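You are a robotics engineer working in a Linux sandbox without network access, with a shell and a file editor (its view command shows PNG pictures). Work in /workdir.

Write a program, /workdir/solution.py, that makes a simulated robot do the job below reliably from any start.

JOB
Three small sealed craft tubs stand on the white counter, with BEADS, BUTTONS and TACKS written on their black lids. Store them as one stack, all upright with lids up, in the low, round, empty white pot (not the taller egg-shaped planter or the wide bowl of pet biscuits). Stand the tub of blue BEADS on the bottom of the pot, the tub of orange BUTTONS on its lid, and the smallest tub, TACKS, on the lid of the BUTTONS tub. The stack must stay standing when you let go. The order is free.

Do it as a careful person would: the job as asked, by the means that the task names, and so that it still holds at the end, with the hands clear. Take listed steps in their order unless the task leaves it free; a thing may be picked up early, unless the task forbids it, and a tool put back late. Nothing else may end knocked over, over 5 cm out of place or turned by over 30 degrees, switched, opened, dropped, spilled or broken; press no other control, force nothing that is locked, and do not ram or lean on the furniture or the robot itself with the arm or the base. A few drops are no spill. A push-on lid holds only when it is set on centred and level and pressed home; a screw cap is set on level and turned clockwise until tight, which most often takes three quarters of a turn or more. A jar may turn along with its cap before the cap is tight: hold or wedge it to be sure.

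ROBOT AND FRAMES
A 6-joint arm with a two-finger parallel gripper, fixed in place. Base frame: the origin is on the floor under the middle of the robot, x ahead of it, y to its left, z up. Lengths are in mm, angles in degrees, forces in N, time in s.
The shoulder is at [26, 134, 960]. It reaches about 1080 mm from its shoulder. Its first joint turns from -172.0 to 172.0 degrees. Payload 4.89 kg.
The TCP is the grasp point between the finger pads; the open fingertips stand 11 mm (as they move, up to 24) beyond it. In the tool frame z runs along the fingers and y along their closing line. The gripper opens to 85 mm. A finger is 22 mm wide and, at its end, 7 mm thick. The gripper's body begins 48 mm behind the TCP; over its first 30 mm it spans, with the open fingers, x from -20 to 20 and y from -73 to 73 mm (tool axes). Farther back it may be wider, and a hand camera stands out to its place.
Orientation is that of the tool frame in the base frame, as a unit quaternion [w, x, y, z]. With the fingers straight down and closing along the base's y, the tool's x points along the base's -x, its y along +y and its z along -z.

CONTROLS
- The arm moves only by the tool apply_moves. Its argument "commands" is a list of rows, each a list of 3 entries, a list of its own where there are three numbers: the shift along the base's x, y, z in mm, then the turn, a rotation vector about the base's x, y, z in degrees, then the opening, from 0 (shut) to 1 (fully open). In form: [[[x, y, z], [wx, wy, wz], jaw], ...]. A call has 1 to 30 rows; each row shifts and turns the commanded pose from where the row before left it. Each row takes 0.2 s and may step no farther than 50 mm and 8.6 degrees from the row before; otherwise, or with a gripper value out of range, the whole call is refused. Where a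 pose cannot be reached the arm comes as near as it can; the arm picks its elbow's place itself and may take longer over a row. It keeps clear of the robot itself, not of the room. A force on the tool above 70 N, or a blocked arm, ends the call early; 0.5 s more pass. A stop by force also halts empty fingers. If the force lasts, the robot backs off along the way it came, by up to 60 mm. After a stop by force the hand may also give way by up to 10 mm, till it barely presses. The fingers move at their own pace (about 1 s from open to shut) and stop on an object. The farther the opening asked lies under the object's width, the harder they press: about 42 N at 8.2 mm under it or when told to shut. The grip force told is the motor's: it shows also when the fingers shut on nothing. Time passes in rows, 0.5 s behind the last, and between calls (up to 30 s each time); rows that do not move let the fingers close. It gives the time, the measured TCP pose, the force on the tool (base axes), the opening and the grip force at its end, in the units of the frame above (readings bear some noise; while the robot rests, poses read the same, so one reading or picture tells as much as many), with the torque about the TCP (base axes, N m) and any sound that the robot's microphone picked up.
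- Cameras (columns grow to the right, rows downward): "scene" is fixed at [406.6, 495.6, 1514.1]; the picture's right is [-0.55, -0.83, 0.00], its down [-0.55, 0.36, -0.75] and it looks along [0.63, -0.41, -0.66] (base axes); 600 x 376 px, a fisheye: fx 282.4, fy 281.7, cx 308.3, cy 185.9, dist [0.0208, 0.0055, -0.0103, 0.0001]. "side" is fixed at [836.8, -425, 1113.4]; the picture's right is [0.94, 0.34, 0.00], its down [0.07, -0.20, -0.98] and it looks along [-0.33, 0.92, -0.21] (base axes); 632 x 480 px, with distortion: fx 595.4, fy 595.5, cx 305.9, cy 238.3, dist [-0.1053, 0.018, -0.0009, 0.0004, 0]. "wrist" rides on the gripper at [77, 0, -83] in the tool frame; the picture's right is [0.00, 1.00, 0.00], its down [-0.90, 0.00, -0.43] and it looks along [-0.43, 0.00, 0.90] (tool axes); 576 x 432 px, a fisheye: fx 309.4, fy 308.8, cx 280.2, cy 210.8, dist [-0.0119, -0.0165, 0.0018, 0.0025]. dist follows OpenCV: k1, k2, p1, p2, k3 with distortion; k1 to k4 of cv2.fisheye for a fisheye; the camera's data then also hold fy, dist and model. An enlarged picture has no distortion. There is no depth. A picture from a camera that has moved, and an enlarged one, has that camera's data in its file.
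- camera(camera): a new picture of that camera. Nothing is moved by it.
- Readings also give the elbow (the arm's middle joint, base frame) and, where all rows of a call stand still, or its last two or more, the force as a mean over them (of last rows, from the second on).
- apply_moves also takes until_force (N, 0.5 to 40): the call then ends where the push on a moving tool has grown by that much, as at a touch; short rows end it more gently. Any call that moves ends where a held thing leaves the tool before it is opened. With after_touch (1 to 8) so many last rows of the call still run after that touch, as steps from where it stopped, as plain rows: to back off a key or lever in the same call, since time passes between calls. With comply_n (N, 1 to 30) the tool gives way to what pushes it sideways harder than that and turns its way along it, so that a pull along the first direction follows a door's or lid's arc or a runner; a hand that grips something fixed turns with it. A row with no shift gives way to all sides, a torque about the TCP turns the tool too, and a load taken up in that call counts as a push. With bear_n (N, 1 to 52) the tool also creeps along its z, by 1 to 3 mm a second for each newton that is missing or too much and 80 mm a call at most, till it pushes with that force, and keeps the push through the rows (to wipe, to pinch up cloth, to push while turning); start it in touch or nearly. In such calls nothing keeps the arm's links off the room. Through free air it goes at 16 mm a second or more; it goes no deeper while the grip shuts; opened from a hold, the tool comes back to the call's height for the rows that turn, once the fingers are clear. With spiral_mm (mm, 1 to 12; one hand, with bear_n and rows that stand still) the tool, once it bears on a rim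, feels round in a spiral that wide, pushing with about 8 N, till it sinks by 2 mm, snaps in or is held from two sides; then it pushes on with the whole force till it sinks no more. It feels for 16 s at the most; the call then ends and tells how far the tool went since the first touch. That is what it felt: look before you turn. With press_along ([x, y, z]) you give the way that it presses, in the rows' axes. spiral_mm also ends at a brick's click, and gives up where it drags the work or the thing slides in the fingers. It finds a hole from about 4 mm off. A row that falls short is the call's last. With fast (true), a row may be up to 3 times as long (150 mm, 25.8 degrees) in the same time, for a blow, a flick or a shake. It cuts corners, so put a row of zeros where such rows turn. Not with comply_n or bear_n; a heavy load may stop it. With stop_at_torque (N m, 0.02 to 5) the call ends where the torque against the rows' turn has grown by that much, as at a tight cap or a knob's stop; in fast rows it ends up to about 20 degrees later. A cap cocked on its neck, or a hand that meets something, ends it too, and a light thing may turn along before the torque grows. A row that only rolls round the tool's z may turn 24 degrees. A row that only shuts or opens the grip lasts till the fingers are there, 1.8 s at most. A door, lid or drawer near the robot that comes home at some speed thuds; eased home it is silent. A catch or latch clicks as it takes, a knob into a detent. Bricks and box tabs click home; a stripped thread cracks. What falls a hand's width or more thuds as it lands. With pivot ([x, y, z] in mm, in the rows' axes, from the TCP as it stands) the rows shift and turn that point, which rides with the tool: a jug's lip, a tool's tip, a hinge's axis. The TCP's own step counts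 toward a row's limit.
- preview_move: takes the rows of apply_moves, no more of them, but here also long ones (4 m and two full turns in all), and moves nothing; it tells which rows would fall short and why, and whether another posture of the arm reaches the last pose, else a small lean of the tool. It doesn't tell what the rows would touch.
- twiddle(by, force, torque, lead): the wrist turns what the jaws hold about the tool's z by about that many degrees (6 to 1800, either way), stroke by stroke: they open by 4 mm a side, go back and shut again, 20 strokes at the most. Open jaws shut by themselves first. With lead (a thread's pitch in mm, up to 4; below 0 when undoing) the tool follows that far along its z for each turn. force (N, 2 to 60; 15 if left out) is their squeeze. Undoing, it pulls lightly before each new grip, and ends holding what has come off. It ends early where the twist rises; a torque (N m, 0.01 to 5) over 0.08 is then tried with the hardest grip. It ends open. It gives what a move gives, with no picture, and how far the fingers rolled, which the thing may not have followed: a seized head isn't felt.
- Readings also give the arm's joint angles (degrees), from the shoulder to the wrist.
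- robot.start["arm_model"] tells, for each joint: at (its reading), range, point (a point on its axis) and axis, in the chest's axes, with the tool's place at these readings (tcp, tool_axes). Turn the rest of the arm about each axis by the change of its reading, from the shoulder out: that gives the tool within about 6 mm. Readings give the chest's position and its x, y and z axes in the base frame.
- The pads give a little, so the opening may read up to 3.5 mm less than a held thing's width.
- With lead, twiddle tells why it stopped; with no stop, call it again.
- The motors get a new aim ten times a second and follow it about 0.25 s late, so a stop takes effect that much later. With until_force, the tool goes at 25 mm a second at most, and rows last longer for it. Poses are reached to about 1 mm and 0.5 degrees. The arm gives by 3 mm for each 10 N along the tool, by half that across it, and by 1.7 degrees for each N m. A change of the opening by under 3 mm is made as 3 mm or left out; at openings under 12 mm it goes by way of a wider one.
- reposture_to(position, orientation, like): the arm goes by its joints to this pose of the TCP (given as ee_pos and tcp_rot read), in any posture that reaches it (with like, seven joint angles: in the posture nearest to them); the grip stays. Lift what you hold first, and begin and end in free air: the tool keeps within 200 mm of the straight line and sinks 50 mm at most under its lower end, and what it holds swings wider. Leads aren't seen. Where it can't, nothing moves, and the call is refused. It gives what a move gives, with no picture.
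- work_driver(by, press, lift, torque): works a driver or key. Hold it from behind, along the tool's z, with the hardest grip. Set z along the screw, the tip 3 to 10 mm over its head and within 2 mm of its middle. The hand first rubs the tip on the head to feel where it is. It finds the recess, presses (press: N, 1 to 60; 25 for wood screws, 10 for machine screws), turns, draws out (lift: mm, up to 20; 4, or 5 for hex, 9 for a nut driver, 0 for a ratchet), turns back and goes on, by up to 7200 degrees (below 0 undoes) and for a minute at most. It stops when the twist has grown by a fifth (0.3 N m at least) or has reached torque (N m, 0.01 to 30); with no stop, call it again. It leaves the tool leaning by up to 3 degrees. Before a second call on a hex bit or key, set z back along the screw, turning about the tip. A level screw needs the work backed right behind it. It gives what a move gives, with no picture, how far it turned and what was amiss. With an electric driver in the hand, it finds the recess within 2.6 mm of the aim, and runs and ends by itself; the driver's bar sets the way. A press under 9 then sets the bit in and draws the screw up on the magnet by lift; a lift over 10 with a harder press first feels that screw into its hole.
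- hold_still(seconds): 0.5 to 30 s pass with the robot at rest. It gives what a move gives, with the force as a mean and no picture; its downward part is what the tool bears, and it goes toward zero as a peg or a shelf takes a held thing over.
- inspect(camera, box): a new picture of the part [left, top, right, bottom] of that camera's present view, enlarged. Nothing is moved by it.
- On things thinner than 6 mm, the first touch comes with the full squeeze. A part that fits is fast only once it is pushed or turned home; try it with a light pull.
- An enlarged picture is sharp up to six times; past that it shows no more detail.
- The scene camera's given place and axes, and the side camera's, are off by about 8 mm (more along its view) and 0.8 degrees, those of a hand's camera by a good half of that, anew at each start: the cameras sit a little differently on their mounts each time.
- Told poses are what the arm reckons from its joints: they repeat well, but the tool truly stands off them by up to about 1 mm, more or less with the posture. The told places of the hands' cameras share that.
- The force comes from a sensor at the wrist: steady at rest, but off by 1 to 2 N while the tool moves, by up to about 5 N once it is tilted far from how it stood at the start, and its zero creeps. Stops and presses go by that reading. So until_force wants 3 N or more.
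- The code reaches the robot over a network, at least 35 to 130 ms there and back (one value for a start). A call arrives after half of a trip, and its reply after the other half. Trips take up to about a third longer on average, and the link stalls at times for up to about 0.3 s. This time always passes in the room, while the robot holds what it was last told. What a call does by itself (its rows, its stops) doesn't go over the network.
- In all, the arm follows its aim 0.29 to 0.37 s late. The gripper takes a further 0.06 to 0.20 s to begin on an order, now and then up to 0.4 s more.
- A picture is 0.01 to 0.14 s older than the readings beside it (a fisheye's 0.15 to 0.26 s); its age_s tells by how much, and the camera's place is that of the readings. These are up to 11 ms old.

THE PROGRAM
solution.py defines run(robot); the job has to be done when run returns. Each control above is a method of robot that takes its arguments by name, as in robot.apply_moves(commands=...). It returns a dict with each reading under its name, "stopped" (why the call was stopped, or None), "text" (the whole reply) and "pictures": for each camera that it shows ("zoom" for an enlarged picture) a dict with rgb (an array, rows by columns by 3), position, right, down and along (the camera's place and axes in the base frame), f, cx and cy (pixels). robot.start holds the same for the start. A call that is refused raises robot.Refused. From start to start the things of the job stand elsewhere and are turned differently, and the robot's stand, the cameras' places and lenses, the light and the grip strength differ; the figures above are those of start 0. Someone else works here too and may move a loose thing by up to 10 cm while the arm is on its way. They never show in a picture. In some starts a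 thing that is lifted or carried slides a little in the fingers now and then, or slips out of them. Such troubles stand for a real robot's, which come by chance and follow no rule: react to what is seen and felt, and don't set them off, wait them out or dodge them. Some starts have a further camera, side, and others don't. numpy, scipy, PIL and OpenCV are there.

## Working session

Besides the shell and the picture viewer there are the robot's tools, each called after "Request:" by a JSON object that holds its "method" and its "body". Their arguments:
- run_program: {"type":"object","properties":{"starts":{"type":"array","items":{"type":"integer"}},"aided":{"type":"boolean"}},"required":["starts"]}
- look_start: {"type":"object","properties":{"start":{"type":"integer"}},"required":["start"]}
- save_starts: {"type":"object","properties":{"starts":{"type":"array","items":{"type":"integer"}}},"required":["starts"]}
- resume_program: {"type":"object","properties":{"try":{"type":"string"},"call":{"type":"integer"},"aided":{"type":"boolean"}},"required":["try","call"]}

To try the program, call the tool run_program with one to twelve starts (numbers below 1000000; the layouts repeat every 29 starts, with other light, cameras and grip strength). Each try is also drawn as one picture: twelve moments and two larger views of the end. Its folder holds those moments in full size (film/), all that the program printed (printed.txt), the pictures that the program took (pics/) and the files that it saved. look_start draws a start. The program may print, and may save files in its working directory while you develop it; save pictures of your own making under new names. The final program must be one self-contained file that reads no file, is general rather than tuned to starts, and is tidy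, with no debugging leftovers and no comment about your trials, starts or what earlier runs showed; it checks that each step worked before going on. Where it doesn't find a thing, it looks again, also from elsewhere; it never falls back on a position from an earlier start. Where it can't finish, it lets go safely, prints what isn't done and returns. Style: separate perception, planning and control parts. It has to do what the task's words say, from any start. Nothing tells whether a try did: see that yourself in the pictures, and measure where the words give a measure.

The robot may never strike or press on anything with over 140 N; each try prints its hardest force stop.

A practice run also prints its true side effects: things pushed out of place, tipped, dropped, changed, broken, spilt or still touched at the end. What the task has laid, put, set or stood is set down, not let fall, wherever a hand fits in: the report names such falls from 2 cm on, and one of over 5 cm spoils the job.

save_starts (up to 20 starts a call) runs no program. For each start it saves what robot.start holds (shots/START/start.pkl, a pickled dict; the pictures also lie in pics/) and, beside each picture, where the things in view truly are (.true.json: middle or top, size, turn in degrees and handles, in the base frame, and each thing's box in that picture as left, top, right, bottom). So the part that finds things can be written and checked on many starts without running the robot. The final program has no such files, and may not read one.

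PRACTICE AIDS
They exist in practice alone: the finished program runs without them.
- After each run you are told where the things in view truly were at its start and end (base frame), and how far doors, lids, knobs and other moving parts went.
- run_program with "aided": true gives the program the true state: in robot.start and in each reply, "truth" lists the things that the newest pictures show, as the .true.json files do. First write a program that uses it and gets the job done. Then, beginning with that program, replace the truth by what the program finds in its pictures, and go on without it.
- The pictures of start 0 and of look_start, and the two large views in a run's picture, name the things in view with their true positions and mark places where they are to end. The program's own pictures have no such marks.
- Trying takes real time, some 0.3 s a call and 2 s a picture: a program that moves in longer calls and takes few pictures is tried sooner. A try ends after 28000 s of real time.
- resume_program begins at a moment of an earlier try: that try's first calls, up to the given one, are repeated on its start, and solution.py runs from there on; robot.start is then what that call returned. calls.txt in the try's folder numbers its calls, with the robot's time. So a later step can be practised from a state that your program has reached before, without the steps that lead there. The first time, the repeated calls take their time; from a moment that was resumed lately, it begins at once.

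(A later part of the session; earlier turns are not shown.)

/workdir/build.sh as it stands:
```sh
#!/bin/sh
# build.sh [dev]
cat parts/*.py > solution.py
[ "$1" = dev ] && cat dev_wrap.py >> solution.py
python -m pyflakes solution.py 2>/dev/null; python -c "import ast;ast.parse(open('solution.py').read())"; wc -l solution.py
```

```bash
cd /workdir && cat parts/22_lids.py parts/24_scene.py
```

```text
def outline_samples(pixels, count):
    """Evenly spread points on the convex hull of some pixels, with their outward normals."""
    hull = cv2.convexHull(pixels.astype(np.float32))[:, 0].astype(float)
    sides = np.roll(hull, -1, 0) - hull
    run = np.r_[0, np.cumsum(np.linalg.norm(sides, axis=1))]
    marks = (np.arange(count) + 0.5) / count * run[-1]
    side = np.searchsorted(run, marks) - 1
    points = hull[side] + unit(sides[side]) * (marks - run[side])[:, None]
    normals = unit(sides[side] @ [[0, -1], [1, 0]])
    return points, normals * np.sign(((points - hull.mean(0)) * normals).sum(1))[:, None]


def rising_edges(image, points, normals, reach, darkest):
    """The best dark-to-light step along each normal: its pixel and its steepness."""
    steps = np.arange(-reach - 3, reach + 3.01, 0.5)
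    levels = View.sample(image, points[:, None] + steps[:, None] * normals[:, None])
    slopes = ndimage.gaussian_filter1d(levels, 1.6, axis=1, order=1)[:, 5:-5] * 2
    peaks = (slopes[:, 1:-1] >= slopes[:, :-2]) & (slopes[:, 1:-1] > slopes[:, 2:])
    peaks &= np.minimum(levels[:, 1:-11], levels[:, 3:-9]) < darkest[:, None]
    best = np.where(peaks, slopes[:, 1:-1], 0).argmax(1)
    rows = np.arange(len(points))
    before, at, after = (slopes[rows, best + k] for k in range(3))
    fine = np.clip(0.5 * (after - before) / np.maximum(2 * at - before - after, 1e-6), -1, 1)
    edges = points + (steps[best + 6] + 0.5 * fine)[:, None] * normals
    return edges, np.where(peaks[rows, best], at, 0)


def fit_lid(views, tub, freedoms, reaches=(5.0, 2.5, 1.5)):
    """Fits a tub to the outline of its black lid.

    Each row of `freedoms` is a motion of about the size to be expected.  Returns the tub and the
    share of the outline in sight that bears it out.
    """
    freedoms = np.atleast_2d(freedoms)
    amounts = np.zeros(len(freedoms))
    scales = [view.focal[0] / np.linalg.norm(tub.top - view.position) for view in views]
    unlettered = [cv2.morphologyEx(view.grey, cv2.MORPH_OPEN, cv2.getStructuringElement(
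        cv2.MORPH_ELLIPSE, (2 * int(1.6 * scale) + 1,) * 2)) for view, scale in zip(views, scales)]
    for reach in reaches:
        now, evidence, in_sight = tub.moved(amounts @ freedoms), [], 0
        for view, scale, image in zip(views, scales, unlettered):
            points, normals = outline_samples(view.project(now.lid_rims()), 64)
            seen = view.sees(points + 3 * normals)
            if seen.sum() < 16:
                continue
            inside = view.sample(image, points - 3 * scale * normals)
            black = np.maximum(inside, np.percentile(inside[seen], 40)).clip(0, 0.45 * view.white)
            edges, slopes = rising_edges(image, points, normals, max(reach * scale, 2.0),
                                         1.3 * black + 8)
            good = seen & (slopes > 1.2)
            evidence.append((view, normals[good], (edges * normals).sum(1)[good],
                             max(0.5, 0.3 * scale)))
            in_sight += seen.sum()
        if sum(len(item[1]) for item in evidence) < 10:
            return tub, 0.0

        def misfits(values):
            rims = tub.moved(values @ freedoms).lid_rims()
            return np.concatenate([((view.project(rims) @ normals.T).max(0) - offsets) / noise
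                                   for view, normals, offsets, noise in evidence])

        amounts = least_squares(lambda values: np.r_[misfits(values), values], amounts,
                                loss="cauchy" if reach < 4 else "soft_l1").x
    return tub.moved(amounts @ freedoms), float((np.abs(misfits(amounts)) < 2.2).sum() / in_sight)


def shifts(level, height):
    """Freedoms of a tub that may be shifted but not turned."""
    return np.diag([level, level, height, 0, 0, 0])[:3]


def fit_held(view, tub):
    """Where a tub sits between the fingers, which it may have slid down; None if unclear."""
    fits = [fit_lid([view], tub.shifted(-slide * UP), shifts(0.4, 3), (2.5, 1.5))
            for slide in (0, 3, 6, 9, 12, 15)]
    best = max(support for _, support in fits)
    return next(fit for fit, support in fits if support > best - 0.1) if best > 0.4 else None


def find_near(view, tub, slack):
    """The upright tub as the view shows it within `slack` of where it is expected, or None."""
    labels = [view.on_level(pixel, tub.top[2]) for pixel, _ in find_labels(view)]
    seeds = sorted([tub.top, *labels], key=lambda seed: level_distance(seed, tub.top))
    fits = [fit_lid([view], Tub(tub.kind, seed), shifts(4, 2))
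            for seed in seeds if level_distance(seed, tub.top) < slack]
    best, support = max(fits, key=lambda fit: fit[1])
    near = level_distance(best.top, tub.top) < slack and abs(best.top[2] - tub.top[2]) < 5
    return best if support > 0.55 and near else None


def contents_hue(views, tub):
    """Blueness less redness of the tub's flank, against the picture's own white."""
    hues = []
    for view in views:
        points = np.vstack([tub.ring(tub.kind.height * share, 3) for share in (0.6, 0.75)])
        pixels = view.project(points)
        lid = cv2.convexHull(view.project(tub.lid_rims()).astype(np.float32))
        clear = [cv2.pointPolygonTest(lid, (float(u), float(v)), True) < -2 for u, v in pixels]
        colours = view.sample(view.rgb, pixels[clear & view.sees(pixels)])
        light = view.open_sight & (view.grey > 0.6 * view.white) & (view.grey < 245) & \
            (np.ptp(view.rgb, axis=2) < 0.15 * view.grey)
        if len(colours) and light.any():
            colours = colours / np.median(view.rgb[light], 0)
            hues.extend((colours[:, 2] - colours[:, 0]) / colours.mean(1))
    return float(np.mean(hues)) if len(hues) > 3 else None


def meeting_point(origins, rays):
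    across = np.eye(3) - rays[:, :, None] * rays[:, None, :]
    return np.linalg.solve(across.sum(0) + 1e-9 * np.eye(3), np.einsum("nij,nj->i", across, origins))


def label_tracks(views, tolerance):
    """Groups the labels of several views into points in space: (point, [(view, pixel), ...])."""
    marks = [(number, pixel, length) for number, view in enumerate(views)
             for pixel, length in find_labels(view)]
    if len(marks) < 3:
        return []
    numbers = np.array([mark[0] for mark in marks])
    lengths = np.array([mark[2] / views[mark[0]].focal[0] for mark in marks])
    origins = np.array([views[number].position for number in numbers])
    rays = np.array([views[number].rays(pixel) for number, pixel, _ in marks])

    def backers(point):
        ranges = ((point - origins) * rays).sum(1)
        misses = np.linalg.norm(origins + ranges[:, None] * rays - point, axis=1)
        fits = np.flatnonzero((misses < tolerance) & (ranges * lengths > 6) & (ranges * lengths < 32))
        fits = fits[np.argsort(misses[fits])]
        return fits[np.unique(numbers[fits], return_index=True)[1]]

    groups = [backers(meeting_point(origins[[a, b]], rays[[a, b]]))
              for a in range(len(marks)) for b in range(a)
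              if numbers[a] != numbers[b] and rays[a] @ rays[b] < 0.99]
    tracks, taken = [], set()
    for group in sorted(groups, key=len, reverse=True):
        if len(group) >= 3 and not taken & set(group):
            group = [k for k in backers(meeting_point(origins[group], rays[group])) if k not in taken]
            if len(group) >= 3:
                taken |= set(group)
                tracks.append((meeting_point(origins[group], rays[group]),
                               [(views[numbers[k]], marks[k][1]) for k in group]))
    return tracks


def calibrate_mount(views):
    """The correction of the camera's seat under which all sightings of the labels agree."""
    expected = np.array([3.0, 3.0, 4.0, 0.4, 0.4, 0.4])
    mount = np.zeros(6)
    for tolerance in (12.0, 4.0):
        tracks = label_tracks(views, tolerance)

        def misfits(values):
            for view in views:
                view.remount(values[:6] * expected)
            errors = [(view.project(point) - pixel) / 0.35
                      for point, (_, sightings) in zip(values[6:].reshape(-1, 3), tracks)
                      for view, pixel in sightings]
            return np.r_[np.ravel(errors), values[:6]]

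        values = np.r_[mount, np.ravel([point for point, _ in tracks])]
        values = least_squares(misfits, values, loss="soft_l1").x
        values = least_squares(misfits, values, loss="cauchy", f_scale=2.0).x
        misfits(values)
        mount = values[:6]
    return mount * expected


def find_lids(views, tolerance=4.0, needed=0.7):
    """Each labelled round black lid, as an upright tub of each kind that it could belong to."""
    tubs = []
    for point, sightings in label_tracks(views, tolerance):
        showing = [view for view, _ in sightings]
        for kind in STACK:
            tub, support = fit_lid(showing, Tub(kind, point), shifts(2, 0))
            if support > needed:
                hue = contents_hue(showing, tub)
                if hue is None or kind.hues[0] < hue < kind.hues[1]:
                    tubs.append(tub)
    return tubs


def counter_height(tubs):
    """The level on which the most kinds of tub would have their bases."""
    groups = [[tub for tub in tubs if abs(tub.foot[2] - other.foot[2]) < 4] for other in tubs]
    best = max(groups, key=lambda group: len({tub.kind for tub in group}))
    return float(np.mean([tub.foot[2] for tub in best]))

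class Grid:
    """Square cells over a level region."""

    def __init__(self, low, high, cell):
        self.cell = cell
        self.xy = np.dstack(np.meshgrid(*(np.arange(a, b, cell) for a, b in zip(low[:2], high[:2]))))

    def at(self, height):
        return np.dstack([self.xy, np.full(self.xy.shape[:2], float(height))])

    def peak(self, votes):
        """The place of the highest vote, finer than a cell, and that vote."""
        best = np.unravel_index(votes.argmax(), votes.shape)
        close = level_distance(self.xy, self.xy[best]) < 2.5 * self.cell
        weights = np.maximum(votes - 0.75 * votes[best], 0)[close] + 1e-9
        return np.average(self.xy[close], 0, weights), float(votes[best])

    def warp(self, view, height, image=None):
        """The view laid on the level at `height`, and the mask of the cells it shows."""
        coarse = view.project(self.at(height)[::4, ::4]).astype(np.float32)
        rows, columns = np.indices(self.xy.shape[:2], np.float32) / 4
        pixels = cv2.remap(coarse, columns, rows, cv2.INTER_LINEAR, borderValue=(-1e4, -1e4))
        laid = cv2.remap(view.grey if image is None else image, pixels, None, cv2.INTER_LINEAR)
        seen = cv2.remap(view.open_sight.astype(np.uint8), pixels, None, cv2.INTER_NEAREST)
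        return laid, seen


def ring_votes(views, grid, radius, height):
    """For each cell, how well the views show a ring round it that is darker inside."""
    span = int((radius + 8) / grid.cell)
    spokes = np.dstack(np.meshgrid(*[np.arange(-span, span + 1)] * 2)) * grid.cell
    band = np.exp(-0.5 * ((np.linalg.norm(spokes, axis=2) - radius) / 1.5) ** 2)
    band = (band / band.sum()).astype(np.float32)
    outward = (unit(spokes) * band[..., None]).astype(np.float32)
    votes, weights = 0.0, 0.0
    for view in views:
        laid, seen = grid.warp(view, height)
        seen = cv2.erode(seen, np.ones((5, 5), np.uint8)).astype(np.float32)
        slope = np.dstack(np.gradient(cv2.GaussianBlur(laid, (0, 0), 0.8), grid.cell)[::-1])
        slope *= (seen / (np.linalg.norm(slope, axis=2) + 2.0))[..., None]
        votes = votes + sum(cv2.filter2D(slope[..., k], -1, outward[..., k]) for k in (0, 1))
        weights = weights + cv2.filter2D(seen, -1, band)
    return votes / np.maximum(weights, min(2.5, 0.6 * len(views)))


def find_vessel(views, vessel, middle, span, counter, needed=0.48):
    """Where a vessel stands within `span` of a point, going by its mouth, or None."""
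    reach = span + vessel.mouth_radius + 10
    grid = Grid(middle - reach, middle + reach, 2.0)
    place, vote = grid.peak(ring_votes(views, grid, vessel.mouth_radius, counter + vessel.height))
    return np.r_[place, counter] if vote > needed else None


def find_roll(views, middle, span, counter):
    """Where the roll of paper towels stands, going by its two upright flanks, or None."""
    grid = Grid(middle - span, middle + span, 3.0)
    turns, slopes = np.arange(-180, 180, 0.2), np.radians(np.arange(-88, -10, 0.25))
    rays = direction(turns) * np.cos(slopes)[:, None, None] + np.sin(slopes)[:, None, None] * UP
    votes, weights = 0.0, 0.0
    for view in views:
        pixels = view.project(view.position + rays)
        seen = cv2.erode(view.sees(pixels).astype(np.uint8), np.ones((5, 15), np.uint8))
        rise, run = np.gradient(view.sample(cv2.GaussianBlur(view.grey, (0, 0), 0.8), pixels))
        rise, run = (rise / 0.25) ** 2, (run / 0.2 / np.cos(slopes)[:, None]) ** 2
        upright = np.cumsum(seen * (run - rise) / (run + rise + 36), 0)
        seen = np.cumsum(seen, 0, float)
        away = np.maximum(level_distance(grid.xy, view.position), ROLL_RADIUS + 1)
        tangent = np.sqrt(away ** 2 - ROLL_RADIUS ** 2)
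        low, high = (np.searchsorted(slopes[:-1], np.arctan2(z - view.position[2], tangent))
                     for z in (counter + 15, counter + ROLL_HEIGHT - 8))
        for side in (-1, 1):
            turn = bearing(grid.xy - view.position[:2]) + \
                side * np.degrees(np.arcsin(ROLL_RADIUS / away))
            column = np.rint((turn + 180) / 0.2).astype(int) % len(turns)
            length = np.maximum(high - low, 20)
            votes = votes + (upright[high, column] - upright[low, column]) / length
            weights = weights + (seen[high, column] - seen[low, column]) / length
    place, vote = grid.peak(votes / np.maximum(weights, 0.5 * len(views)))
    return np.r_[place, counter] if vote > 0.5 else None


def find_raised(views, middle, span, counter):
    """Points above the counter at which the views agree on a pattern (a plane sweep)."""
    grid = Grid(middle - span, middle + span, 3.0)
    heights = np.arange(-12, 220, 5.0)
    grey_and_hue = np.array([[1 / 3, 1 / 3, 1 / 3], [-1, 0, 1]], np.float32).T
    images = [cv2.GaussianBlur(view.rgb, (0, 0), 0.8) @ grey_and_hue for view in views]
    scores = []
    for level in counter + heights:
        total, own, count = 0.0, 0.0, 0.0
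        for view, image in zip(views, images):
            laid, seen = grid.warp(view, level, image)
            steep = level_distance(grid.xy, view.position) < 1.4 * (view.position[2] - level)
            seen = cv2.erode(seen, np.ones((9, 9), np.uint8)) * steep.astype(np.float32)
            detail = laid - cv2.GaussianBlur(laid, (0, 0), 2.0)
            detail *= (seen / np.sqrt(cv2.blur((detail ** 2).sum(2), (5, 5)) + 8))[..., None]
            total, own, count = total + detail, own + detail ** 2, count + seen
        scores.append(cv2.blur((total ** 2 - own).sum(2), (5, 5)) /
                      np.maximum(cv2.blur(count * (count - 1), (5, 5)), 20))
    scores = np.array(scores)
    peaks = (scores >= ndimage.maximum_filter1d(scores, 5, axis=0)) & \
        (scores > np.maximum(0.42, 0.8 * scores.max(0)))
    tops = np.where(peaks, heights[:, None, None], 0).max(0)
    tops = np.minimum(tops, ndimage.rank_filter(tops, -14, size=7))     # drops lone specks
    return np.c_[grid.xy[tops > 6], counter + tops[tops > 6]]


def place_tubs(lids, counter, pot):
    """Picks, for each kind, the lid that stands on the counter or at its level in the pot."""
    tubs = {}
    for tub in lids:
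        if level_distance(tub.top, pot) > POT.mouth_radius:
            if abs(tub.foot[2] - counter) < 4.5:
                tubs.setdefault(tub.kind, tub)
        elif abs(tub.foot[2] - seat_level(tub.kind, counter)) < 4.5:
            for kind in STACK[:STACK.index(tub.kind) + 1]:
                tubs[kind] = Tub(kind, np.r_[tub.top[:2], seat_level(kind, counter) + kind.height])
    return tubs


def find_fixtures(views, middle, counter):
    """The places of the two tall, plain things that a plane sweep misses, by their outlines."""
    places = {PLANTER.outline: find_vessel(views, PLANTER, middle, 550, counter, 0.6),
              ROLL_OUTLINE: find_roll(views, middle, 650, counter)}
    return {outline: place for outline, place in places.items() if place is not None}


def map_scene(views, counter, pot, tubs, fixtures):
    """Adds what is merely in the way to the things that have been recognised."""
    places = np.array([pot] + [tub.middle for tub in tubs.values()])
    tops = find_raised(views, (places.min(0) + places.max(0)) / 2,
                       np.ptp(places, axis=0).max() / 2 + 220, counter)
    for place in (pot, *fixtures.values()):
        tops = tops[level_distance(tops, place) > 100]
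    for tub in tubs.values():
        tops = tops[level_distance(tops, tub.middle) > tub.kind.radius + 14]
    columns = [tops[tops[:, 2] - depth > counter] - depth * UP for depth in range(0, 220, 8)]
    return Scene(counter, pot, tubs, fixtures, np.vstack(columns))
```

```bash
cd /workdir && cat parts/30_plan.py parts/32_views.py parts/50_ctrl.py
```

```text
# --------------------------------------------------------------------------------------------
# Planning
# --------------------------------------------------------------------------------------------

SURVEY_HEIGHT = 240.0                           # above the arm's base
SEARCH_ARCS = ((620, 40), (780, 45), (480, 70))  # radius, and sweep to either side
CAMERA_SEAT = np.array([77.0, 0.0, -83.0])      # in the tool frame
CAMERA_SLANT = 25.5                             # from the fingers' line


def ball_row(a, b, radius, count):
    return np.c_[np.linspace(a, b, count), np.full(count, float(radius))]


def hand_balls(opening):
    """The hand as balls (x, y, z, radius) in the tool frame."""
    half, tip = opening / 2, fingertip_reach(opening)
    rows = [ball_row([0, 0, -122], [0, 0, -245], 43, 6),            # coupling and last joint
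            ball_row([0, -18, -72], [0, 18, -72], 25, 3),           # palm
            ball_row([45, 0, -122], [68, 0, -110], 12, 3),          # camera bracket
            ball_row([79, -5, -101], [79, 5, -101], 20, 2),         # camera
            ball_row([-45, 0, -97], [-45, 0, -112], 18, 2)]         # plug box
    for side in (-1, 1):
        for x in (-5, 5):
            rows.append(ball_row([x, side * (half + 5), tip - 6],
                                 [x, side * (half + 7), tip - 42], 7, 6))
        for x in (-9, 0, 9):
            rows.append(ball_row([x, side * (half + 16), tip - 50],
                                 [x, side * (half + 26), tip - 52], 7, 2))
            rows.append(ball_row([x, side * (half + 27), tip - 60],
                                 [x, side * 62, tip - 102], 7, 6))
    return np.vstack(rows)


class Kinematics:
    """Closed-form reach and link places of the arm, sized from its model."""

    def __init__(self, start):
        model = start["arm_model"]
        points = np.array(model["point"]) + start["chest position"]
        tcp = np.array(model["tcp"]) + start["chest position"]
        side, along_tool = np.array(model["axis"][1]), np.array(model["axis"][6])

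        def span(a, b):
            return np.linalg.norm((b - a) - ((b - a) @ side) * side)

        self.base = points[0]
        self.upper_arm, self.forearm = span(points[1], points[3]), span(points[3], points[4])
        self.offset = (points[5] - points[0]) @ side
        self.tool_length = (tcp - points[5]) @ along_tool
        self.wrist_link = np.linalg.norm(tcp - self.tool_length * along_tool - points[5])

    def azimuth(self, point):
        return bearing(np.asarray(point)[..., :2] - self.base[:2])

    def joints(self, poses):
        """Places of the wrist's three joints and the elbow, and the reach that is to spare."""
        axes = tool_axes(poses)
        third = poses[..., :3] - self.tool_length * axes[..., 2]
        radius = np.linalg.norm((third - self.base)[..., :2], axis=-1)
        swing = self.azimuth(third) - np.degrees(np.arcsin(np.clip(self.offset / radius, -1, 1)))
        side = np.cross(UP, direction(swing))
        back = unit(np.cross(side, axes[..., 2]))
        second = third + self.wrist_link * back
        first = second - self.offset * side
        out = first - self.base
        length = np.linalg.norm(out, axis=-1, keepdims=True)
        along = (self.upper_arm ** 2 - self.forearm ** 2 + length ** 2) / (2 * length)
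        rise = np.sqrt(np.maximum(self.upper_arm ** 2 - along ** 2, 0))
        elbow = self.base + along * unit(out) + rise * np.cross(unit(out), side)
        spare = self.upper_arm + self.forearm - 5 - length[..., 0]
        roll = np.degrees(np.arctan2((axes[..., 0] * side).sum(-1), (axes[..., 0] * back).sum(-1)))
        spare = np.where(np.abs(roll) < 160, spare, -1e3)
        return third, second, first, elbow, spare

    def reachable(self, poses):
        return self.joints(np.asarray(poses, float))[-1] >= 0

    def drawn_in(self, poses):
        """The poses, each moved towards the robot as far as it takes to be in reach."""
        poses = np.array(poses, float)
        for _ in range(8):
            lack = np.clip(-self.joints(poses)[-1], 0, 100)
            lack = np.where(lack > 0, lack + 0.5, 0)
            poses[..., :3] -= lack[..., None] * direction(self.azimuth(poses))
        return poses

    def arm_balls(self, poses):
        third, second, first, elbow, _ = self.joints(poses)
        beyond = first + 0.12 * (first - second)
        links = [(third, second, 4), (second, beyond, 6), (first, elbow, 12)]
        centres = np.concatenate([np.linspace(a, b, n, axis=-2) for a, b, n in links], -2)
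        return centres, np.full(centres.shape[-2], 50.0)


class Space:
    """Distances between the robot and a cloud of obstacle points over the counter."""

    def __init__(self, kinematics, points, counter):
        self.kinematics, self.counter = kinematics, counter
        self.tree = cKDTree(points)

    def clearance(self, poses, opening, load=None):
        """Least gap at each pose; `load` holds the balls of a carried thing."""
        poses = np.atleast_2d(np.asarray(poses, float))
        balls = hand_balls(opening)
        hand_count = len(balls)
        if load is not None:
            balls = np.vstack([balls, load])
        hand = np.einsum("nij,mj->nmi", tool_axes(poses), balls[:, :3]) + poses[:, None, :3]
        arm, arm_radii = self.kinematics.arm_balls(poses)
        gaps = self.tree.query(np.concatenate([hand, arm], 1), distance_upper_bound=110)[0]
        gaps = np.minimum(gaps, 110) - np.r_[balls[:, 3], arm_radii]
        over_counter = hand[:, :hand_count, 2] - balls[:hand_count, 3] - self.counter
        return np.minimum(gaps.min(1), 3 * over_counter.min(1))


def between(a, b, step=12.0):
    """Poses from a to b, about `step` mm of hand travel apart."""
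    length = max(np.linalg.norm(b[:3] - a[:3]), 2.5 * np.abs(b[3:] - a[3:]).max())
    return np.linspace(a, b, int(length / step) + 2)


def raised(kinematics, pose, height):
    """The way up from a pose to a height, bending towards the robot where reach ends."""
    top = shifted(pose, [0, 0, max(height - pose[2], 0)])
    return kinematics.drawn_in(between(pose, top))


def plan_route(space, start, goal, opening, load=None, margin=30.0):
    """The lowest up-across-down way that keeps the margin, else the one with most room."""
    kinematics = space.kinematics
    needed = min(margin, space.clearance([start, goal], opening, load).min() - 1)
    best, best_gap = None, -np.inf
    for height in max(start[2], goal[2]) + np.arange(0, 400, 25):
        up, down = raised(kinematics, start, height), raised(kinematics, goal, height)
        across = kinematics.drawn_in(between(up[-1], down[-1]))
        way = np.vstack([up, across, down[::-1]])
        if not kinematics.reachable(way[1:]).all():
            continue
        gap = min(space.clearance(way, opening, load).min() - needed,
                  space.clearance(across, opening, load).min() - margin)
        if gap >= 0:
            return way
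        if gap > best_gap + 1:
            best, best_gap = way, gap
    if best is None or space.clearance(best, opening, load).min() < min(needed, 2):
        return None
    return best


def load_balls(held):
    """A tub in the tool frame as balls."""
    rings = [held.ring(depth, 6, 12) for depth in np.linspace(5, held.kind.height - 5, 5)]
    return np.c_[np.vstack(rings), np.full(60, 7.0)]


def grip_point(tub):
    """The lowest tub is held by its very top, so that the knuckles stay out of the pot."""
    return tub.top + tub.axis * (3.0 if tub.kind is STACK[0] else -6.0)


def best_pose(space, poses, costs, opening, enough=25.0):
    """Of the poses that can be entered from above, the one with most room for its cost."""
    kinematics = space.kinematics
    usable = kinematics.reachable(poses) & kinematics.reachable(shifted(poses, 30 * UP))
    if not usable.any():
        return None, -np.inf
    poses, costs = poses[usable], costs[usable]
    gaps = np.min([space.clearance(kinematics.drawn_in(shifted(poses, lift * UP)), opening)
                   for lift in (0, 35, 70)], 0)
    best = (np.minimum(gaps, enough) + 4 * np.minimum(gaps - 7, 0) - costs).argmax()
    return poses[best], gaps[best]


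def plan_grasp(space, tub, setbacks):
    """The pose and opening with which to take an upright tub by its lid, and the room left.

    Where room is short it searches finer with a narrower hand; after repeated setbacks it
    favours other sides of the tub.
    """
    point = grip_point(tub)
    favourite, insistence = ((0, 0.02) if setbacks < 2 else
                             ((60, -60, 120, -120, 0)[(setbacks - 2) % 5], 0.08))
    for play, fineness, enough in ((20, 10.0, 25.0), (10, 5.0, 15.0)):
        turns, tilts = np.mgrid[-150:151:fineness, -48:58:3.0].reshape(2, -1)
        poses = np.c_[np.tile(point, (len(turns), 1)), space.kinematics.azimuth(point) + turns, tilts]
        costs = 0.3 * np.abs(tilts) + 0.4 * np.maximum(tilts - 24, 0) + \
            insistence * np.abs(turns - favourite)
        opening = 2 * tub.kind.radius + play
        pose, room = best_pose(space, poses, costs, opening, enough)
        if room > 10:
            break
    return pose, opening, room


def standing_pose(held, spot, heading):
    """The pose that stands the held tub upright on a spot."""
    pose = np.r_[spot, heading, np.degrees(np.arctan2(-held.axis[0], -held.axis[2]))]
    return shifted(pose, -tool_axes(pose) @ held.foot)


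def plan_placing(space, held, spot):
    """The pose in which to set the held tub down, and the room that it leaves the hand."""
    turns = np.arange(-150, 151, 10.0)
    poses = np.array([standing_pose(held, spot, space.kinematics.azimuth(spot) + turn)
                      for turn in turns])
    return best_pose(space, poses, 0.03 * np.abs(turns), 2 * held.kind.radius)


def plan_parking(space, scene, held, origin):
    """A free spot of counter from which the held tub can be taken upright; else its origin."""
    ground = scene.ground()
    spots = Grid(ground.min(0), ground.max(0) + 1, 20.0).at(scene.counter).reshape(-1, 3)
    ground = cv2.convexHull(ground[:, :2].astype(np.float32))
    spots = spots[[cv2.pointPolygonTest(ground, (x, y), True) > -10 for x, y, _ in spots]]
    room = space.tree.query(spots + 10 * UP)[0] - held.kind.radius
    upright = np.c_[spots + held.kind.height * UP, space.kinematics.azimuth(spots), 0 * room]
    merit = np.minimum(np.minimum(room, space.clearance(upright, FULL_OPEN)), 45) - \
        0.03 * level_distance(spots, origin)
    usable = (room > 20) & space.kinematics.reachable(shifted(upright, 50 * UP))
    for spot in spots[usable][np.argsort(-merit[usable])][:25]:
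        if plan_placing(space, held, spot)[1] > 12:
            return spot
    return origin

def arc_poses(kinematics, radius, sweep):
    """High poses on an arc round the robot, with the camera looking outwards."""
    azimuths = np.linspace(-sweep, sweep, int(radius * sweep / 6000) + 1)
    spots = kinematics.base + radius * direction(azimuths) + SURVEY_HEIGHT * UP
    return np.c_[spots, azimuths, np.full(len(spots), 6.0)]


def viewpoint(kinematics, focus, height, turn, tilt):
    """A pose at `height` from which the camera has `focus` in the clear, short of the fingers."""
    heading = kinematics.azimuth(focus) + turn
    pose = np.r_[focus[:2], height, heading, tilt]
    camera = pose[:3] + tool_axes(pose) @ CAMERA_SEAT
    sight = (camera[2] - focus[2]) * np.tan(np.radians(CAMERA_SLANT + tilt - 8))
    pose[:2] += (focus - camera - sight * direction(heading))[:2]
    return kinematics.drawn_in(pose)


def orbit_poses(kinematics, focus):
    """High poses round a point, turned and tilted enough to show how the camera is seated."""
    return np.array([viewpoint(kinematics, focus, kinematics.base[2] + SURVEY_HEIGHT, turn, tilt)
                     for turn, tilt in ((85, 22), (85, -12), (30, -22), (-10, -2), (-45, -22),
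                                        (-85, -8), (-85, 22))])

# --------------------------------------------------------------------------------------------
# Control
# --------------------------------------------------------------------------------------------

class Trouble(Exception):
    """A step did not go as planned."""


class Impasse(Exception):
    """The job cannot be finished."""


class Arm:
    """Moves, grips and takes pictures; keeps the latest readings."""

    def __init__(self, robot):
        self.robot, self.state = robot, robot.start
        self.kinematics = Kinematics(robot.start)
        self.asked_opening = FULL_OPEN

    @property
    def position(self):
        return np.array(self.state["ee_pos"], float)

    @property
    def axes(self):
        w, x, y, z = self.state["tcp_rot"]
        return Rotation.from_quat([x, y, z, w]).as_matrix()

    @property
    def pose(self):
        axes, azimuth = self.axes, self.kinematics.azimuth(self.position)
        heading = azimuth + wrap(bearing(axes[:, 1]) - 90 - azimuth)
        tilt = np.degrees(np.arctan2(axes[:, 2] @ direction(heading), -axes[2, 2]))
        return np.r_[self.position, heading, tilt]

    @property
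    def opening(self):
        return self.state["width"]

    def _row(self, shift=(0, 0, 0), turn=(0, 0, 0)):
        return [[float(v) for v in shift], [float(v) for v in turn],
                float(np.clip(self.asked_opening / FULL_OPEN, 0, 1))]

    def _send(self, rows, **options):
        for first in range(0, len(rows), 30):
            self.state = self.robot.apply_moves(commands=rows[first:first + 30], **options)
            if self.state["stopped"]:
                return self.state["stopped"]
        return None

    def follow(self, way, step=30.0, **options):
        """Runs along the poses, easing in and out.  Returns why it stopped early, or None."""
        way = np.vstack([self.pose, way])
        legs = np.diff(way, axis=0)
        lengths = np.maximum(np.linalg.norm(legs[:, :3], axis=1) / step,
                             np.linalg.norm(legs[:, 3:], axis=1) / 7.0)
        run = np.r_[0, np.cumsum(lengths + 1e-6)]
        count = int(np.ceil(run[-1]))
        shares = np.r_[0.4, np.ones(count - 1), 0.6] if count > 1 else np.ones(1)
        marks = np.cumsum(shares) / shares.sum() * run[-1]
        poses = np.stack([np.interp(marks, run, way[:, k]) for k in range(5)], 1)
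        rows, position, axes = [], self.position, self.axes
        for pose, next_axes in zip(poses, tool_axes(poses)):
            turn = Rotation.from_matrix(next_axes @ axes.T).as_rotvec(degrees=True)
            parts = int(np.linalg.norm(turn) / 8.5) + 1
            rows += [self._row((pose[:3] - position) / parts, turn / parts)] * parts
            position, axes = pose[:3], next_axes
        return self._send(rows, **options)

    def set_opening(self, opening):
        if opening == self.asked_opening:
            return
        self.asked_opening = opening
        self._send([self._row()])
        self._send([self._row()])

    def rest(self):
        self.state = self.robot.hold_still(seconds=0.5)

    def picture(self):
        self.rest()
        return self.robot.camera(camera="wrist")["pictures"]["wrist"]
```

```bash
cd /workdir && cat parts/60_job.py dev_wrap.py
```

```text
class Stacker:
    """Carries out the job, checking each step by sight or touch."""

    MOST_MOVES = 14

    def __init__(self, robot):
        self.arm = Arm(robot)
        self.kinematics = self.arm.kinematics
        self.survey_level = self.kinematics.base[2] + SURVEY_HEIGHT
        self.mount = None       # correction of the hand camera's seat
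        self.scene = None
        self.held = None        # the tub in the hand, in the tool frame
        self.setbacks = dict.fromkeys(STACK, 0)

    # ---- looking

    def look(self):
        picture = self.arm.picture()
        return View(picture, self.arm.position, self.arm.axes, self.arm.opening,
                    np.zeros(6) if self.mount is None else self.mount)

    def tour(self, poses):
        """Views from a row of high poses, beginning at its nearer end."""
        ends = [len(between(self.arm.pose, pose)) for pose in poses[[0, -1]]]
        views = []
        for pose in poses if ends[0] <= ends[1] else poses[::-1]:
            self.move(self.kinematics.drawn_in(between(self.arm.pose, pose)), step=45)
            views.append(self.look())
        return views

    def survey(self):
        """Finds the pot, the tubs and what is in the way; looks from more places as needed."""
        self.move(raised(self.kinematics, self.arm.pose, self.survey_level))
        self.arm.set_opening(FULL_OPEN)
        views, missing = [], "the tubs"
        places = [self.scene.pot] + [tub.top for tub in self.scene.tubs.values()] if self.scene else []
        for radius, sweep in SEARCH_ARCS:
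            if views or not places:
                views += self.tour(arc_poses(self.kinematics, radius, sweep))
                places += [tub.top for tub in find_lids(views, 12.0, 0.5)]
            if not places:
                continue
            focus = (np.min(places, 0) + np.max(places, 0)) / 2
            views += self.tour(orbit_poses(self.kinematics, focus))
            if self.scene is None:
                self.mount = calibrate_mount(views)
            lids = find_lids(views)
            if not lids and self.scene is None:
                continue
            counter = self.scene.counter if self.scene else counter_height(lids)
            pot = find_vessel(views, POT, focus, 550, counter)
            if pot is None:
                missing = "the pot"
                continue
            tubs = place_tubs(lids, counter, pot)
            missing = " and ".join(kind.name for kind in STACK if kind not in tubs)
            if not missing:
                fixtures = {**(self.scene.fixtures if self.scene else {}),
                            **find_fixtures(views, focus, counter)}
                self.scene = map_scene(views, counter, pot, tubs, fixtures)
                return
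            places.append(pot)
        raise Impasse(f"could not find {missing}")

    def look_at_load(self):
        """Measures the held tub anew.  Returns the view, with that tub masked out."""
        view = self.look()
        self.check_grip()
        self.hold(fit_held(view, self.load) or self.load)
        view.hide(self.load.surface())
        return view

    def look_at_seat(self, view):
        """Measures anew the pot and the lid on which the held tub belongs."""
        scene = self.scene
        pot = find_vessel([view], POT, scene.pot, 120, scene.counter, 0.4)
        if pot is not None:
            scene.move_pot(pot)
        below = scene.below(self.held.kind)
        if below is None:
            return pot is not None
        below = find_near(view, below, 20)
        if below is not None:
            scene.tubs[below.kind] = below
        return below is not None

    # ---- moving

    @property
    def load(self):
        return self.held.transformed(self.arm.axes, self.arm.position)

    def hold(self, tub):
        self.held = tub.transformed(self.arm.axes.T, -self.arm.axes.T @ self.arm.position)

    def check_grip(self):
        if self.held and self.arm.opening < self.held.kind.radius:
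            name, self.held = self.held.kind.name, None
            raise Trouble(f"{name} slipped out of the fingers")

    def space(self, without=None):
        return Space(self.kinematics, self.scene.points(without), self.scene.counter)

    def move(self, way, **options):
        stopped = self.arm.follow(way, **options)
        if stopped:
            self.arm.rest()
        self.check_grip()
        if stopped:
            raise Trouble(f"the hand met something ({stopped})")

    def rise(self, lift, step=15.0):
        self.move(raised(self.kinematics, self.arm.pose, self.arm.position[2] + lift), step=step)

    def travel(self, goal):
        """Goes to a pose, or as near to it as the arm reaches, clear of all that is known."""
        way = plan_route(self.space(self.held and self.held.kind), self.arm.pose,
                         self.kinematics.drawn_in(goal), self.arm.opening,
                         self.held and load_balls(self.held))
        if way is None:
            raise Trouble("there is no free way")
        self.move(way)

    # ---- the steps

    def pick(self, kind):
        """Closes in on a tub, looking again on the way, and lifts it."""
        tub = self.scene.tubs[kind]
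        grasp, opening, room = plan_grasp(self.space(kind), tub, self.setbacks[kind])
        if room < -3:
            raise Trouble(f"there is no room to take {kind.name}")
        self.arm.set_opening(opening)
        self.travel(shifted(grasp, 100 * UP))
        last_look = 35 + max(grasp[4] - 35, 0)      # a leaning camera needs height to see the lid
        for lift, pace in ((last_look, dict(step=20)), (0, dict(step=10, until_force=8))):
            tub = find_near(self.look(), tub, 9)
            if tub is None:
                raise Trouble(f"{kind.name} is not where it was")
            self.scene.tubs[kind] = tub
            grasp[:3] = grip_point(tub)
            self.move(self.kinematics.drawn_in([shifted(grasp, lift * UP)]), **pace)
        self.arm.set_opening(0)
        if abs(self.arm.opening - 2 * kind.radius + 2) > 5:
            self.arm.set_opening(opening)
            raise Trouble(f"the fingers did not close on {kind.name}")
        self.hold(tub)
        self.rise(30)
        self.look_at_load()

    def aim(self, heading):
        """Brings the held tub over its seat, as both are seen now, and down to just above it."""
        kind, scene = self.held.kind, self.scene
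        clear = max(scene.seat(kind)[2] + 40, scene.counter + POT.height + 25)

        def over_seat(height, ahead=0):
            spot = np.r_[scene.seat(kind)[:2], height] + ahead * direction(heading)
            return standing_pose(self.held, spot, heading)

        planned = scene.seat(kind)
        for height, ahead in ((0, 0), (20, 45), (20, -45), (60, 90)):
            self.travel(over_seat(clear + height, ahead))
            if self.look_at_seat(self.look_at_load()):
                break
        else:
            raise Trouble(f"the seat for {kind.name} is not in sight")
        if level_distance(planned, scene.seat(kind)) > 10:
            return False
        self.move([over_seat(clear - 10)], step=10)
        self.move([over_seat(scene.seat(kind)[2] + 14)], step=10, until_force=4)
        pot = find_vessel([self.look_at_load()], POT, scene.pot, 120, scene.counter, 0.4)
        if pot is not None and level_distance(pot, scene.pot) > 6:
            self.rise(clear - self.load.foot[2])
            scene.move_pot(pot)
            return False
        return True

    def set_down(self, spot):
        """Lowers the held tub till it is felt and seen to stand on a spot, then lets go."""
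        kind, heading = self.held.kind, self.arm.pose[3]
        self.move([standing_pose(self.held, spot + 8 * UP, heading)], step=4, until_force=4)
        self.arm.follow([standing_pose(self.held, spot - 7 * UP, heading)], step=1, until_force=3)
        self.look_at_load()
        if abs(self.load.foot[2] - spot[2]) > 4.5:
            raise Trouble(f"{kind.name} does not come to stand")
        self.scene.tubs[kind] = Tub(kind, self.load.top)
        self.held = None
        self.arm.set_opening(self.arm.opening + 9)
        self.rise(40, step=10)
        self.arm.set_opening(FULL_OPEN)
        self.rise(50)
        tub = find_near(self.look(), self.scene.tubs[kind], 15)
        if tub is None:
            raise Trouble(f"{kind.name} is not where it was set down")
        self.scene.tubs[kind] = tub

    def park(self):
        """Stands the held tub on a free spot of the counter, or else back where it came from."""
        space, origin = self.space(self.held.kind), self.scene.tubs[self.held.kind].foot
        spot = plan_parking(space, self.scene, self.held, origin)
        pose, _ = plan_placing(space, self.held, spot)
        if pose is None:
            raise Trouble(f"there is no free spot for {self.held.kind.name}")
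        self.travel(shifted(pose, 70 * UP))
        self.look_at_load()
        self.move([standing_pose(self.held, spot + 14 * UP, pose[3])], step=10, until_force=4)
        self.set_down(spot)

    def store(self, kind):
        """Puts a tub on its seat, or parks it if the grip that it took does not fit the pot."""
        self.pick(kind)
        for _ in range(4):
            pose, room = plan_placing(self.space(kind), self.held, self.scene.seat(kind))
            if room < 5:
                break
            if self.aim(pose[3]):
                self.set_down(self.scene.seat(kind))
                return
        self.park()

    def check_stack(self):
        """Draws back and sees that the stack still stands."""
        self.rise(70, step=30)
        if find_near(self.look(), self.scene.tubs[STACK[-1]], 6) is None:
            raise Trouble("the stack does not stand as it was left")

    def run(self):
        stale = True
        for _ in range(self.MOST_MOVES):
            try:
                if self.held:
                    self.park()
                if stale:
                    self.survey()
                    stale = False
                if self.scene.to_do():
                    self.store(self.scene.to_do()[0])
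                if not self.scene.to_do():
                    self.check_stack()
                    return
            except Trouble as trouble:
                print(f"Trying again: {trouble}.")
                stale = True
                self.setbacks[(self.scene and self.scene.to_do() or STACK)[0]] += 1
        raise Impasse("too many attempts failed")

    def withdraw(self):
        """Lowers whatever is still held until it rests on something, lets go and draws back."""
        if self.held:
            drop = self.load.foot[2] - self.scene.counter + 5
            self.arm.follow([shifted(self.arm.pose, -drop * UP)], step=4, until_force=3)
            self.arm.set_opening(self.arm.opening + 12)
        self.arm.follow(raised(self.kinematics, self.arm.pose, self.survey_level))


def run(robot):
    stacker = Stacker(robot)
    try:
        stacker.run()
        print("BEADS, BUTTONS and TACKS stand as one stack in the pot.")
    except (Impasse, robot.Refused) as reason:
        stacker.withdraw()
        left = stacker.scene.to_do() if stacker.scene else STACK
        names = ", ".join(kind.name for kind in left or STACK)
        print(f"Not done, or not confirmed: stacking {names} in the pot ({reason}).")


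# ---- DEV
import pickle, time, traceback, functools
_run = run
def run(robot):
    out = open('detail.txt', 'w'); log = []; G = globals(); S = {}
    np.set_printoptions(precision=1, suppress=True, linewidth=200)
    def say(*a): print(f"{S['s'].arm.state['clock']:6.1f}" if S else '', *a, file=out, flush=True)
    def short(x):
        if isinstance(x, Tub): return f"{x.kind.name[:3]}{x.top}" + (f"ax{np.round(x.axis,2).tolist()}" if x.axis[2] < .9995 else '')
        if isinstance(x, Kind): return x.name
        if isinstance(x, (tuple, list)): return '(' + ', '.join(short(y) for y in x) + ')'
        if isinstance(x, dict): return short(list(x.values()))
        if isinstance(x, float): return f"{x:.2f}"
        if isinstance(x, np.ndarray) and x.size < 8 or x is None or isinstance(x, (bool, np.bool_, int, str)): return str(x)
        return type(x).__name__
    for n in ['find_near', 'fit_held', 'find_vessel', 'find_roll', 'place_tubs', 'calibrate_mount', 'plan_grasp', 'plan_placing', 'plan_parking', 'counter_height', 'find_lids', 'find_fallen', 'plan_righting']:
        if n in G:
            def w(*a, _f=G[n], _n=n, **k):
                r = _f(*a, **k); say('  ', _n, '->', short(r)); return r
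            G[n] = w
    tag = ['']
    for n in ['survey', 'pick', 'aim', 'set_down', 'park', 'store', 'stand_up']:
        if hasattr(Stacker, n):
            def w(self, *a, _f=getattr(Stacker, n), _n=n, **k):
                S['s'] = self; say(_n, short(a)); tag[0] = _n
                try: return _f(self, *a, **k)
                except Exception as e: say('!!', _n, repr(e), self.arm.pose, self.arm.opening); raise
            setattr(Stacker, n, w)
    def look(self, _f=Stacker.look):
        v = _f(self); a = self.arm
        pic = dict(rgb=v.rgb.astype(np.uint8), **{k: x for k, x in P[0].items() if k != 'rgb'})
        log.append(dict(tag=tag[0], pic=pic, p=a.position, R=a.axes, width=a.opening, truth=P[1], clock=a.state['clock'], mount=self.mount))
        if tag[0] != 'survey':
            T = [t for t in P[1] or [] if 'centre' in t and t['name'].endswith(' pot')]
            say(f' look{len(log)-1}', a.pose, 'w', a.opening, 'F', a.state['ft_force'], ' '.join(f"{t['name'][:3]}{np.array(t['centre'])}" + (f"t{t['tilt']}" if t['tilt'] else '') for t in T))
        return v
    Stacker.look = look
    P = [None, None]
    def picture(self):
        self.rest(); r = self.robot.camera(camera='wrist'); P[:] = r['pictures']['wrist'], r.get('truth'); return P[0]
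    Arm.picture = picture
    try: _run(robot)
    except Exception: traceback.print_exc(file=out); print(traceback.format_exc()[-400:])
    pickle.dump(log, open('log.pkl', 'wb'))
```

```bash
cd /workdir && ./build.sh dev && cat ev.py && cat ov.py && cat ml.py && ls runs | tail -30
```

```text
1283 solution.py
import sys,re,numpy as np
for d in sys.argv[1:]:
    print('==',d); ref=None; prev=None
    for l in open(d+'/detail.txt'):
        m=re.match(r'\s*([\d.]+) (\w+)\s+w=([\d.]+) gf=([\d.]+).*pose=\[(.*?)\] tub=\[(.*?)\] yaw=(\S+) tilt=(\S+) inhand=\[(.*?)\](.*)',l)
        if not m:
            if 'grasp [' in l:
                v=l.split('[')[1].replace(']','').split()
                if abs(float(v[4]))>10 or float(v[6])<20: print('  ',l.strip()[:75])
            else: print('  ',l.strip())
            continue
        t,tag,w,gf=m.group(1,2,3,4); ih=np.array(m.group(9).split(),float); tub=m.group(6)
        if tag=='gripped': ref=ih; tl=0; 
        elif tag in('lifted','aim','above','low','parked') and (np.abs(ih-ref).max()>2 or abs(float(m.group(8))-tl)>2):
            print('   slide',t,tag,w,gf,np.round(ih-ref,1),'tilt',m.group(8),tub,m.group(10)); ref=ih; tl=float(m.group(8))
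        elif tag in('lost','fallen'): print('  ',t,tag,tub,'tilt',m.group(8),'pose',m.group(5))
        if tag=='hover': prev=np.array(eval(tub))
        if tag in('near','around') and np.linalg.norm(np.array(eval(tub))-prev)>2: print('   moved at',tag,np.array(eval(tub))-prev); prev=np.array(eval(tub))
# ov.py run:idx:tub ...  -> crops with truth outline
from t_lab import *
ims=[]
for a in sys.argv[1:]:
    d,i,n=a.split(':'); d='runs/'+d; log=pickle.load(open(d+'/log.pkl','rb')); e=log[int(i)]
    v=View(e['pic'],e['p'],e['R'],e['width'],e['mount']); n=[k for k in TUBS if k.startswith(n)][0]; k=TUBS[n]
    T=[t for x in log[:int(i)+1] for t in x['truth'] if t['name']==n][-1]; t=Tub(k,np.array(T['centre'])+[0,0,k.height/2])
    im=v.rgb.copy(); im=255*(im/255)**.6; im[~v.open_sight]*=[1,.8,.8]; im=cv2.resize(im[130:400,160:400].astype(np.uint8),None,fx=1.6,fy=1.6)
    for p in outline_samples(v.project(t.lid_rims()),48)[0]: cv2.circle(im,tuple(((p-[160,130]+.5)*1.6).astype(int).tolist()),1,(0,255,0),-1)
    ims.append(im[:,:,::-1])
while len(ims)%4: ims.append(ims[0]*0)
cv2.imwrite('pics/m.png',np.vstack([np.hstack(ims[i:i+4]) for i in range(0,len(ims),4)]))
import sys,pickle,cv2,numpy as np
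# ml.py rundir ncols scale idx...
log=pickle.load(open(sys.argv[1]+'/log.pkl','rb')); n=int(sys.argv[2]); sc=float(sys.argv[3])
idx=[int(a) for a in sys.argv[4:]] or range(len(log))
ims=[]
for i in idx:
    im=cv2.resize(log[i]['pic']['rgb'][:,:,::-1].copy(),None,fx=sc,fy=sc,interpolation=cv2.INTER_AREA); cv2.putText(im,f"{i} {log[i]['tag']}",(5,20),0,.6,(0,0,255),2); ims.append(im)
while len(ims)%n: ims.append(np.zeros_like(ims[0]))
cv2.imwrite('pics/m.png',np.vstack([np.hstack(ims[i:i+n]) for i in range(0,len(ims),n)]))
007_start22
007_start26
007_start4
007_start7
007_start8
008_start0
008_start22
008_start3
009_start30
009_start33
009_start35
009_start36
009_start38
009_start39
009_start40
009_start41
009_start42
009_start47
009_start50
009_start55
010_start31
010_start33
010_start34
010_start37
010_start38
010_start39
010_start43
010_start44
010_start45
010_start47
```

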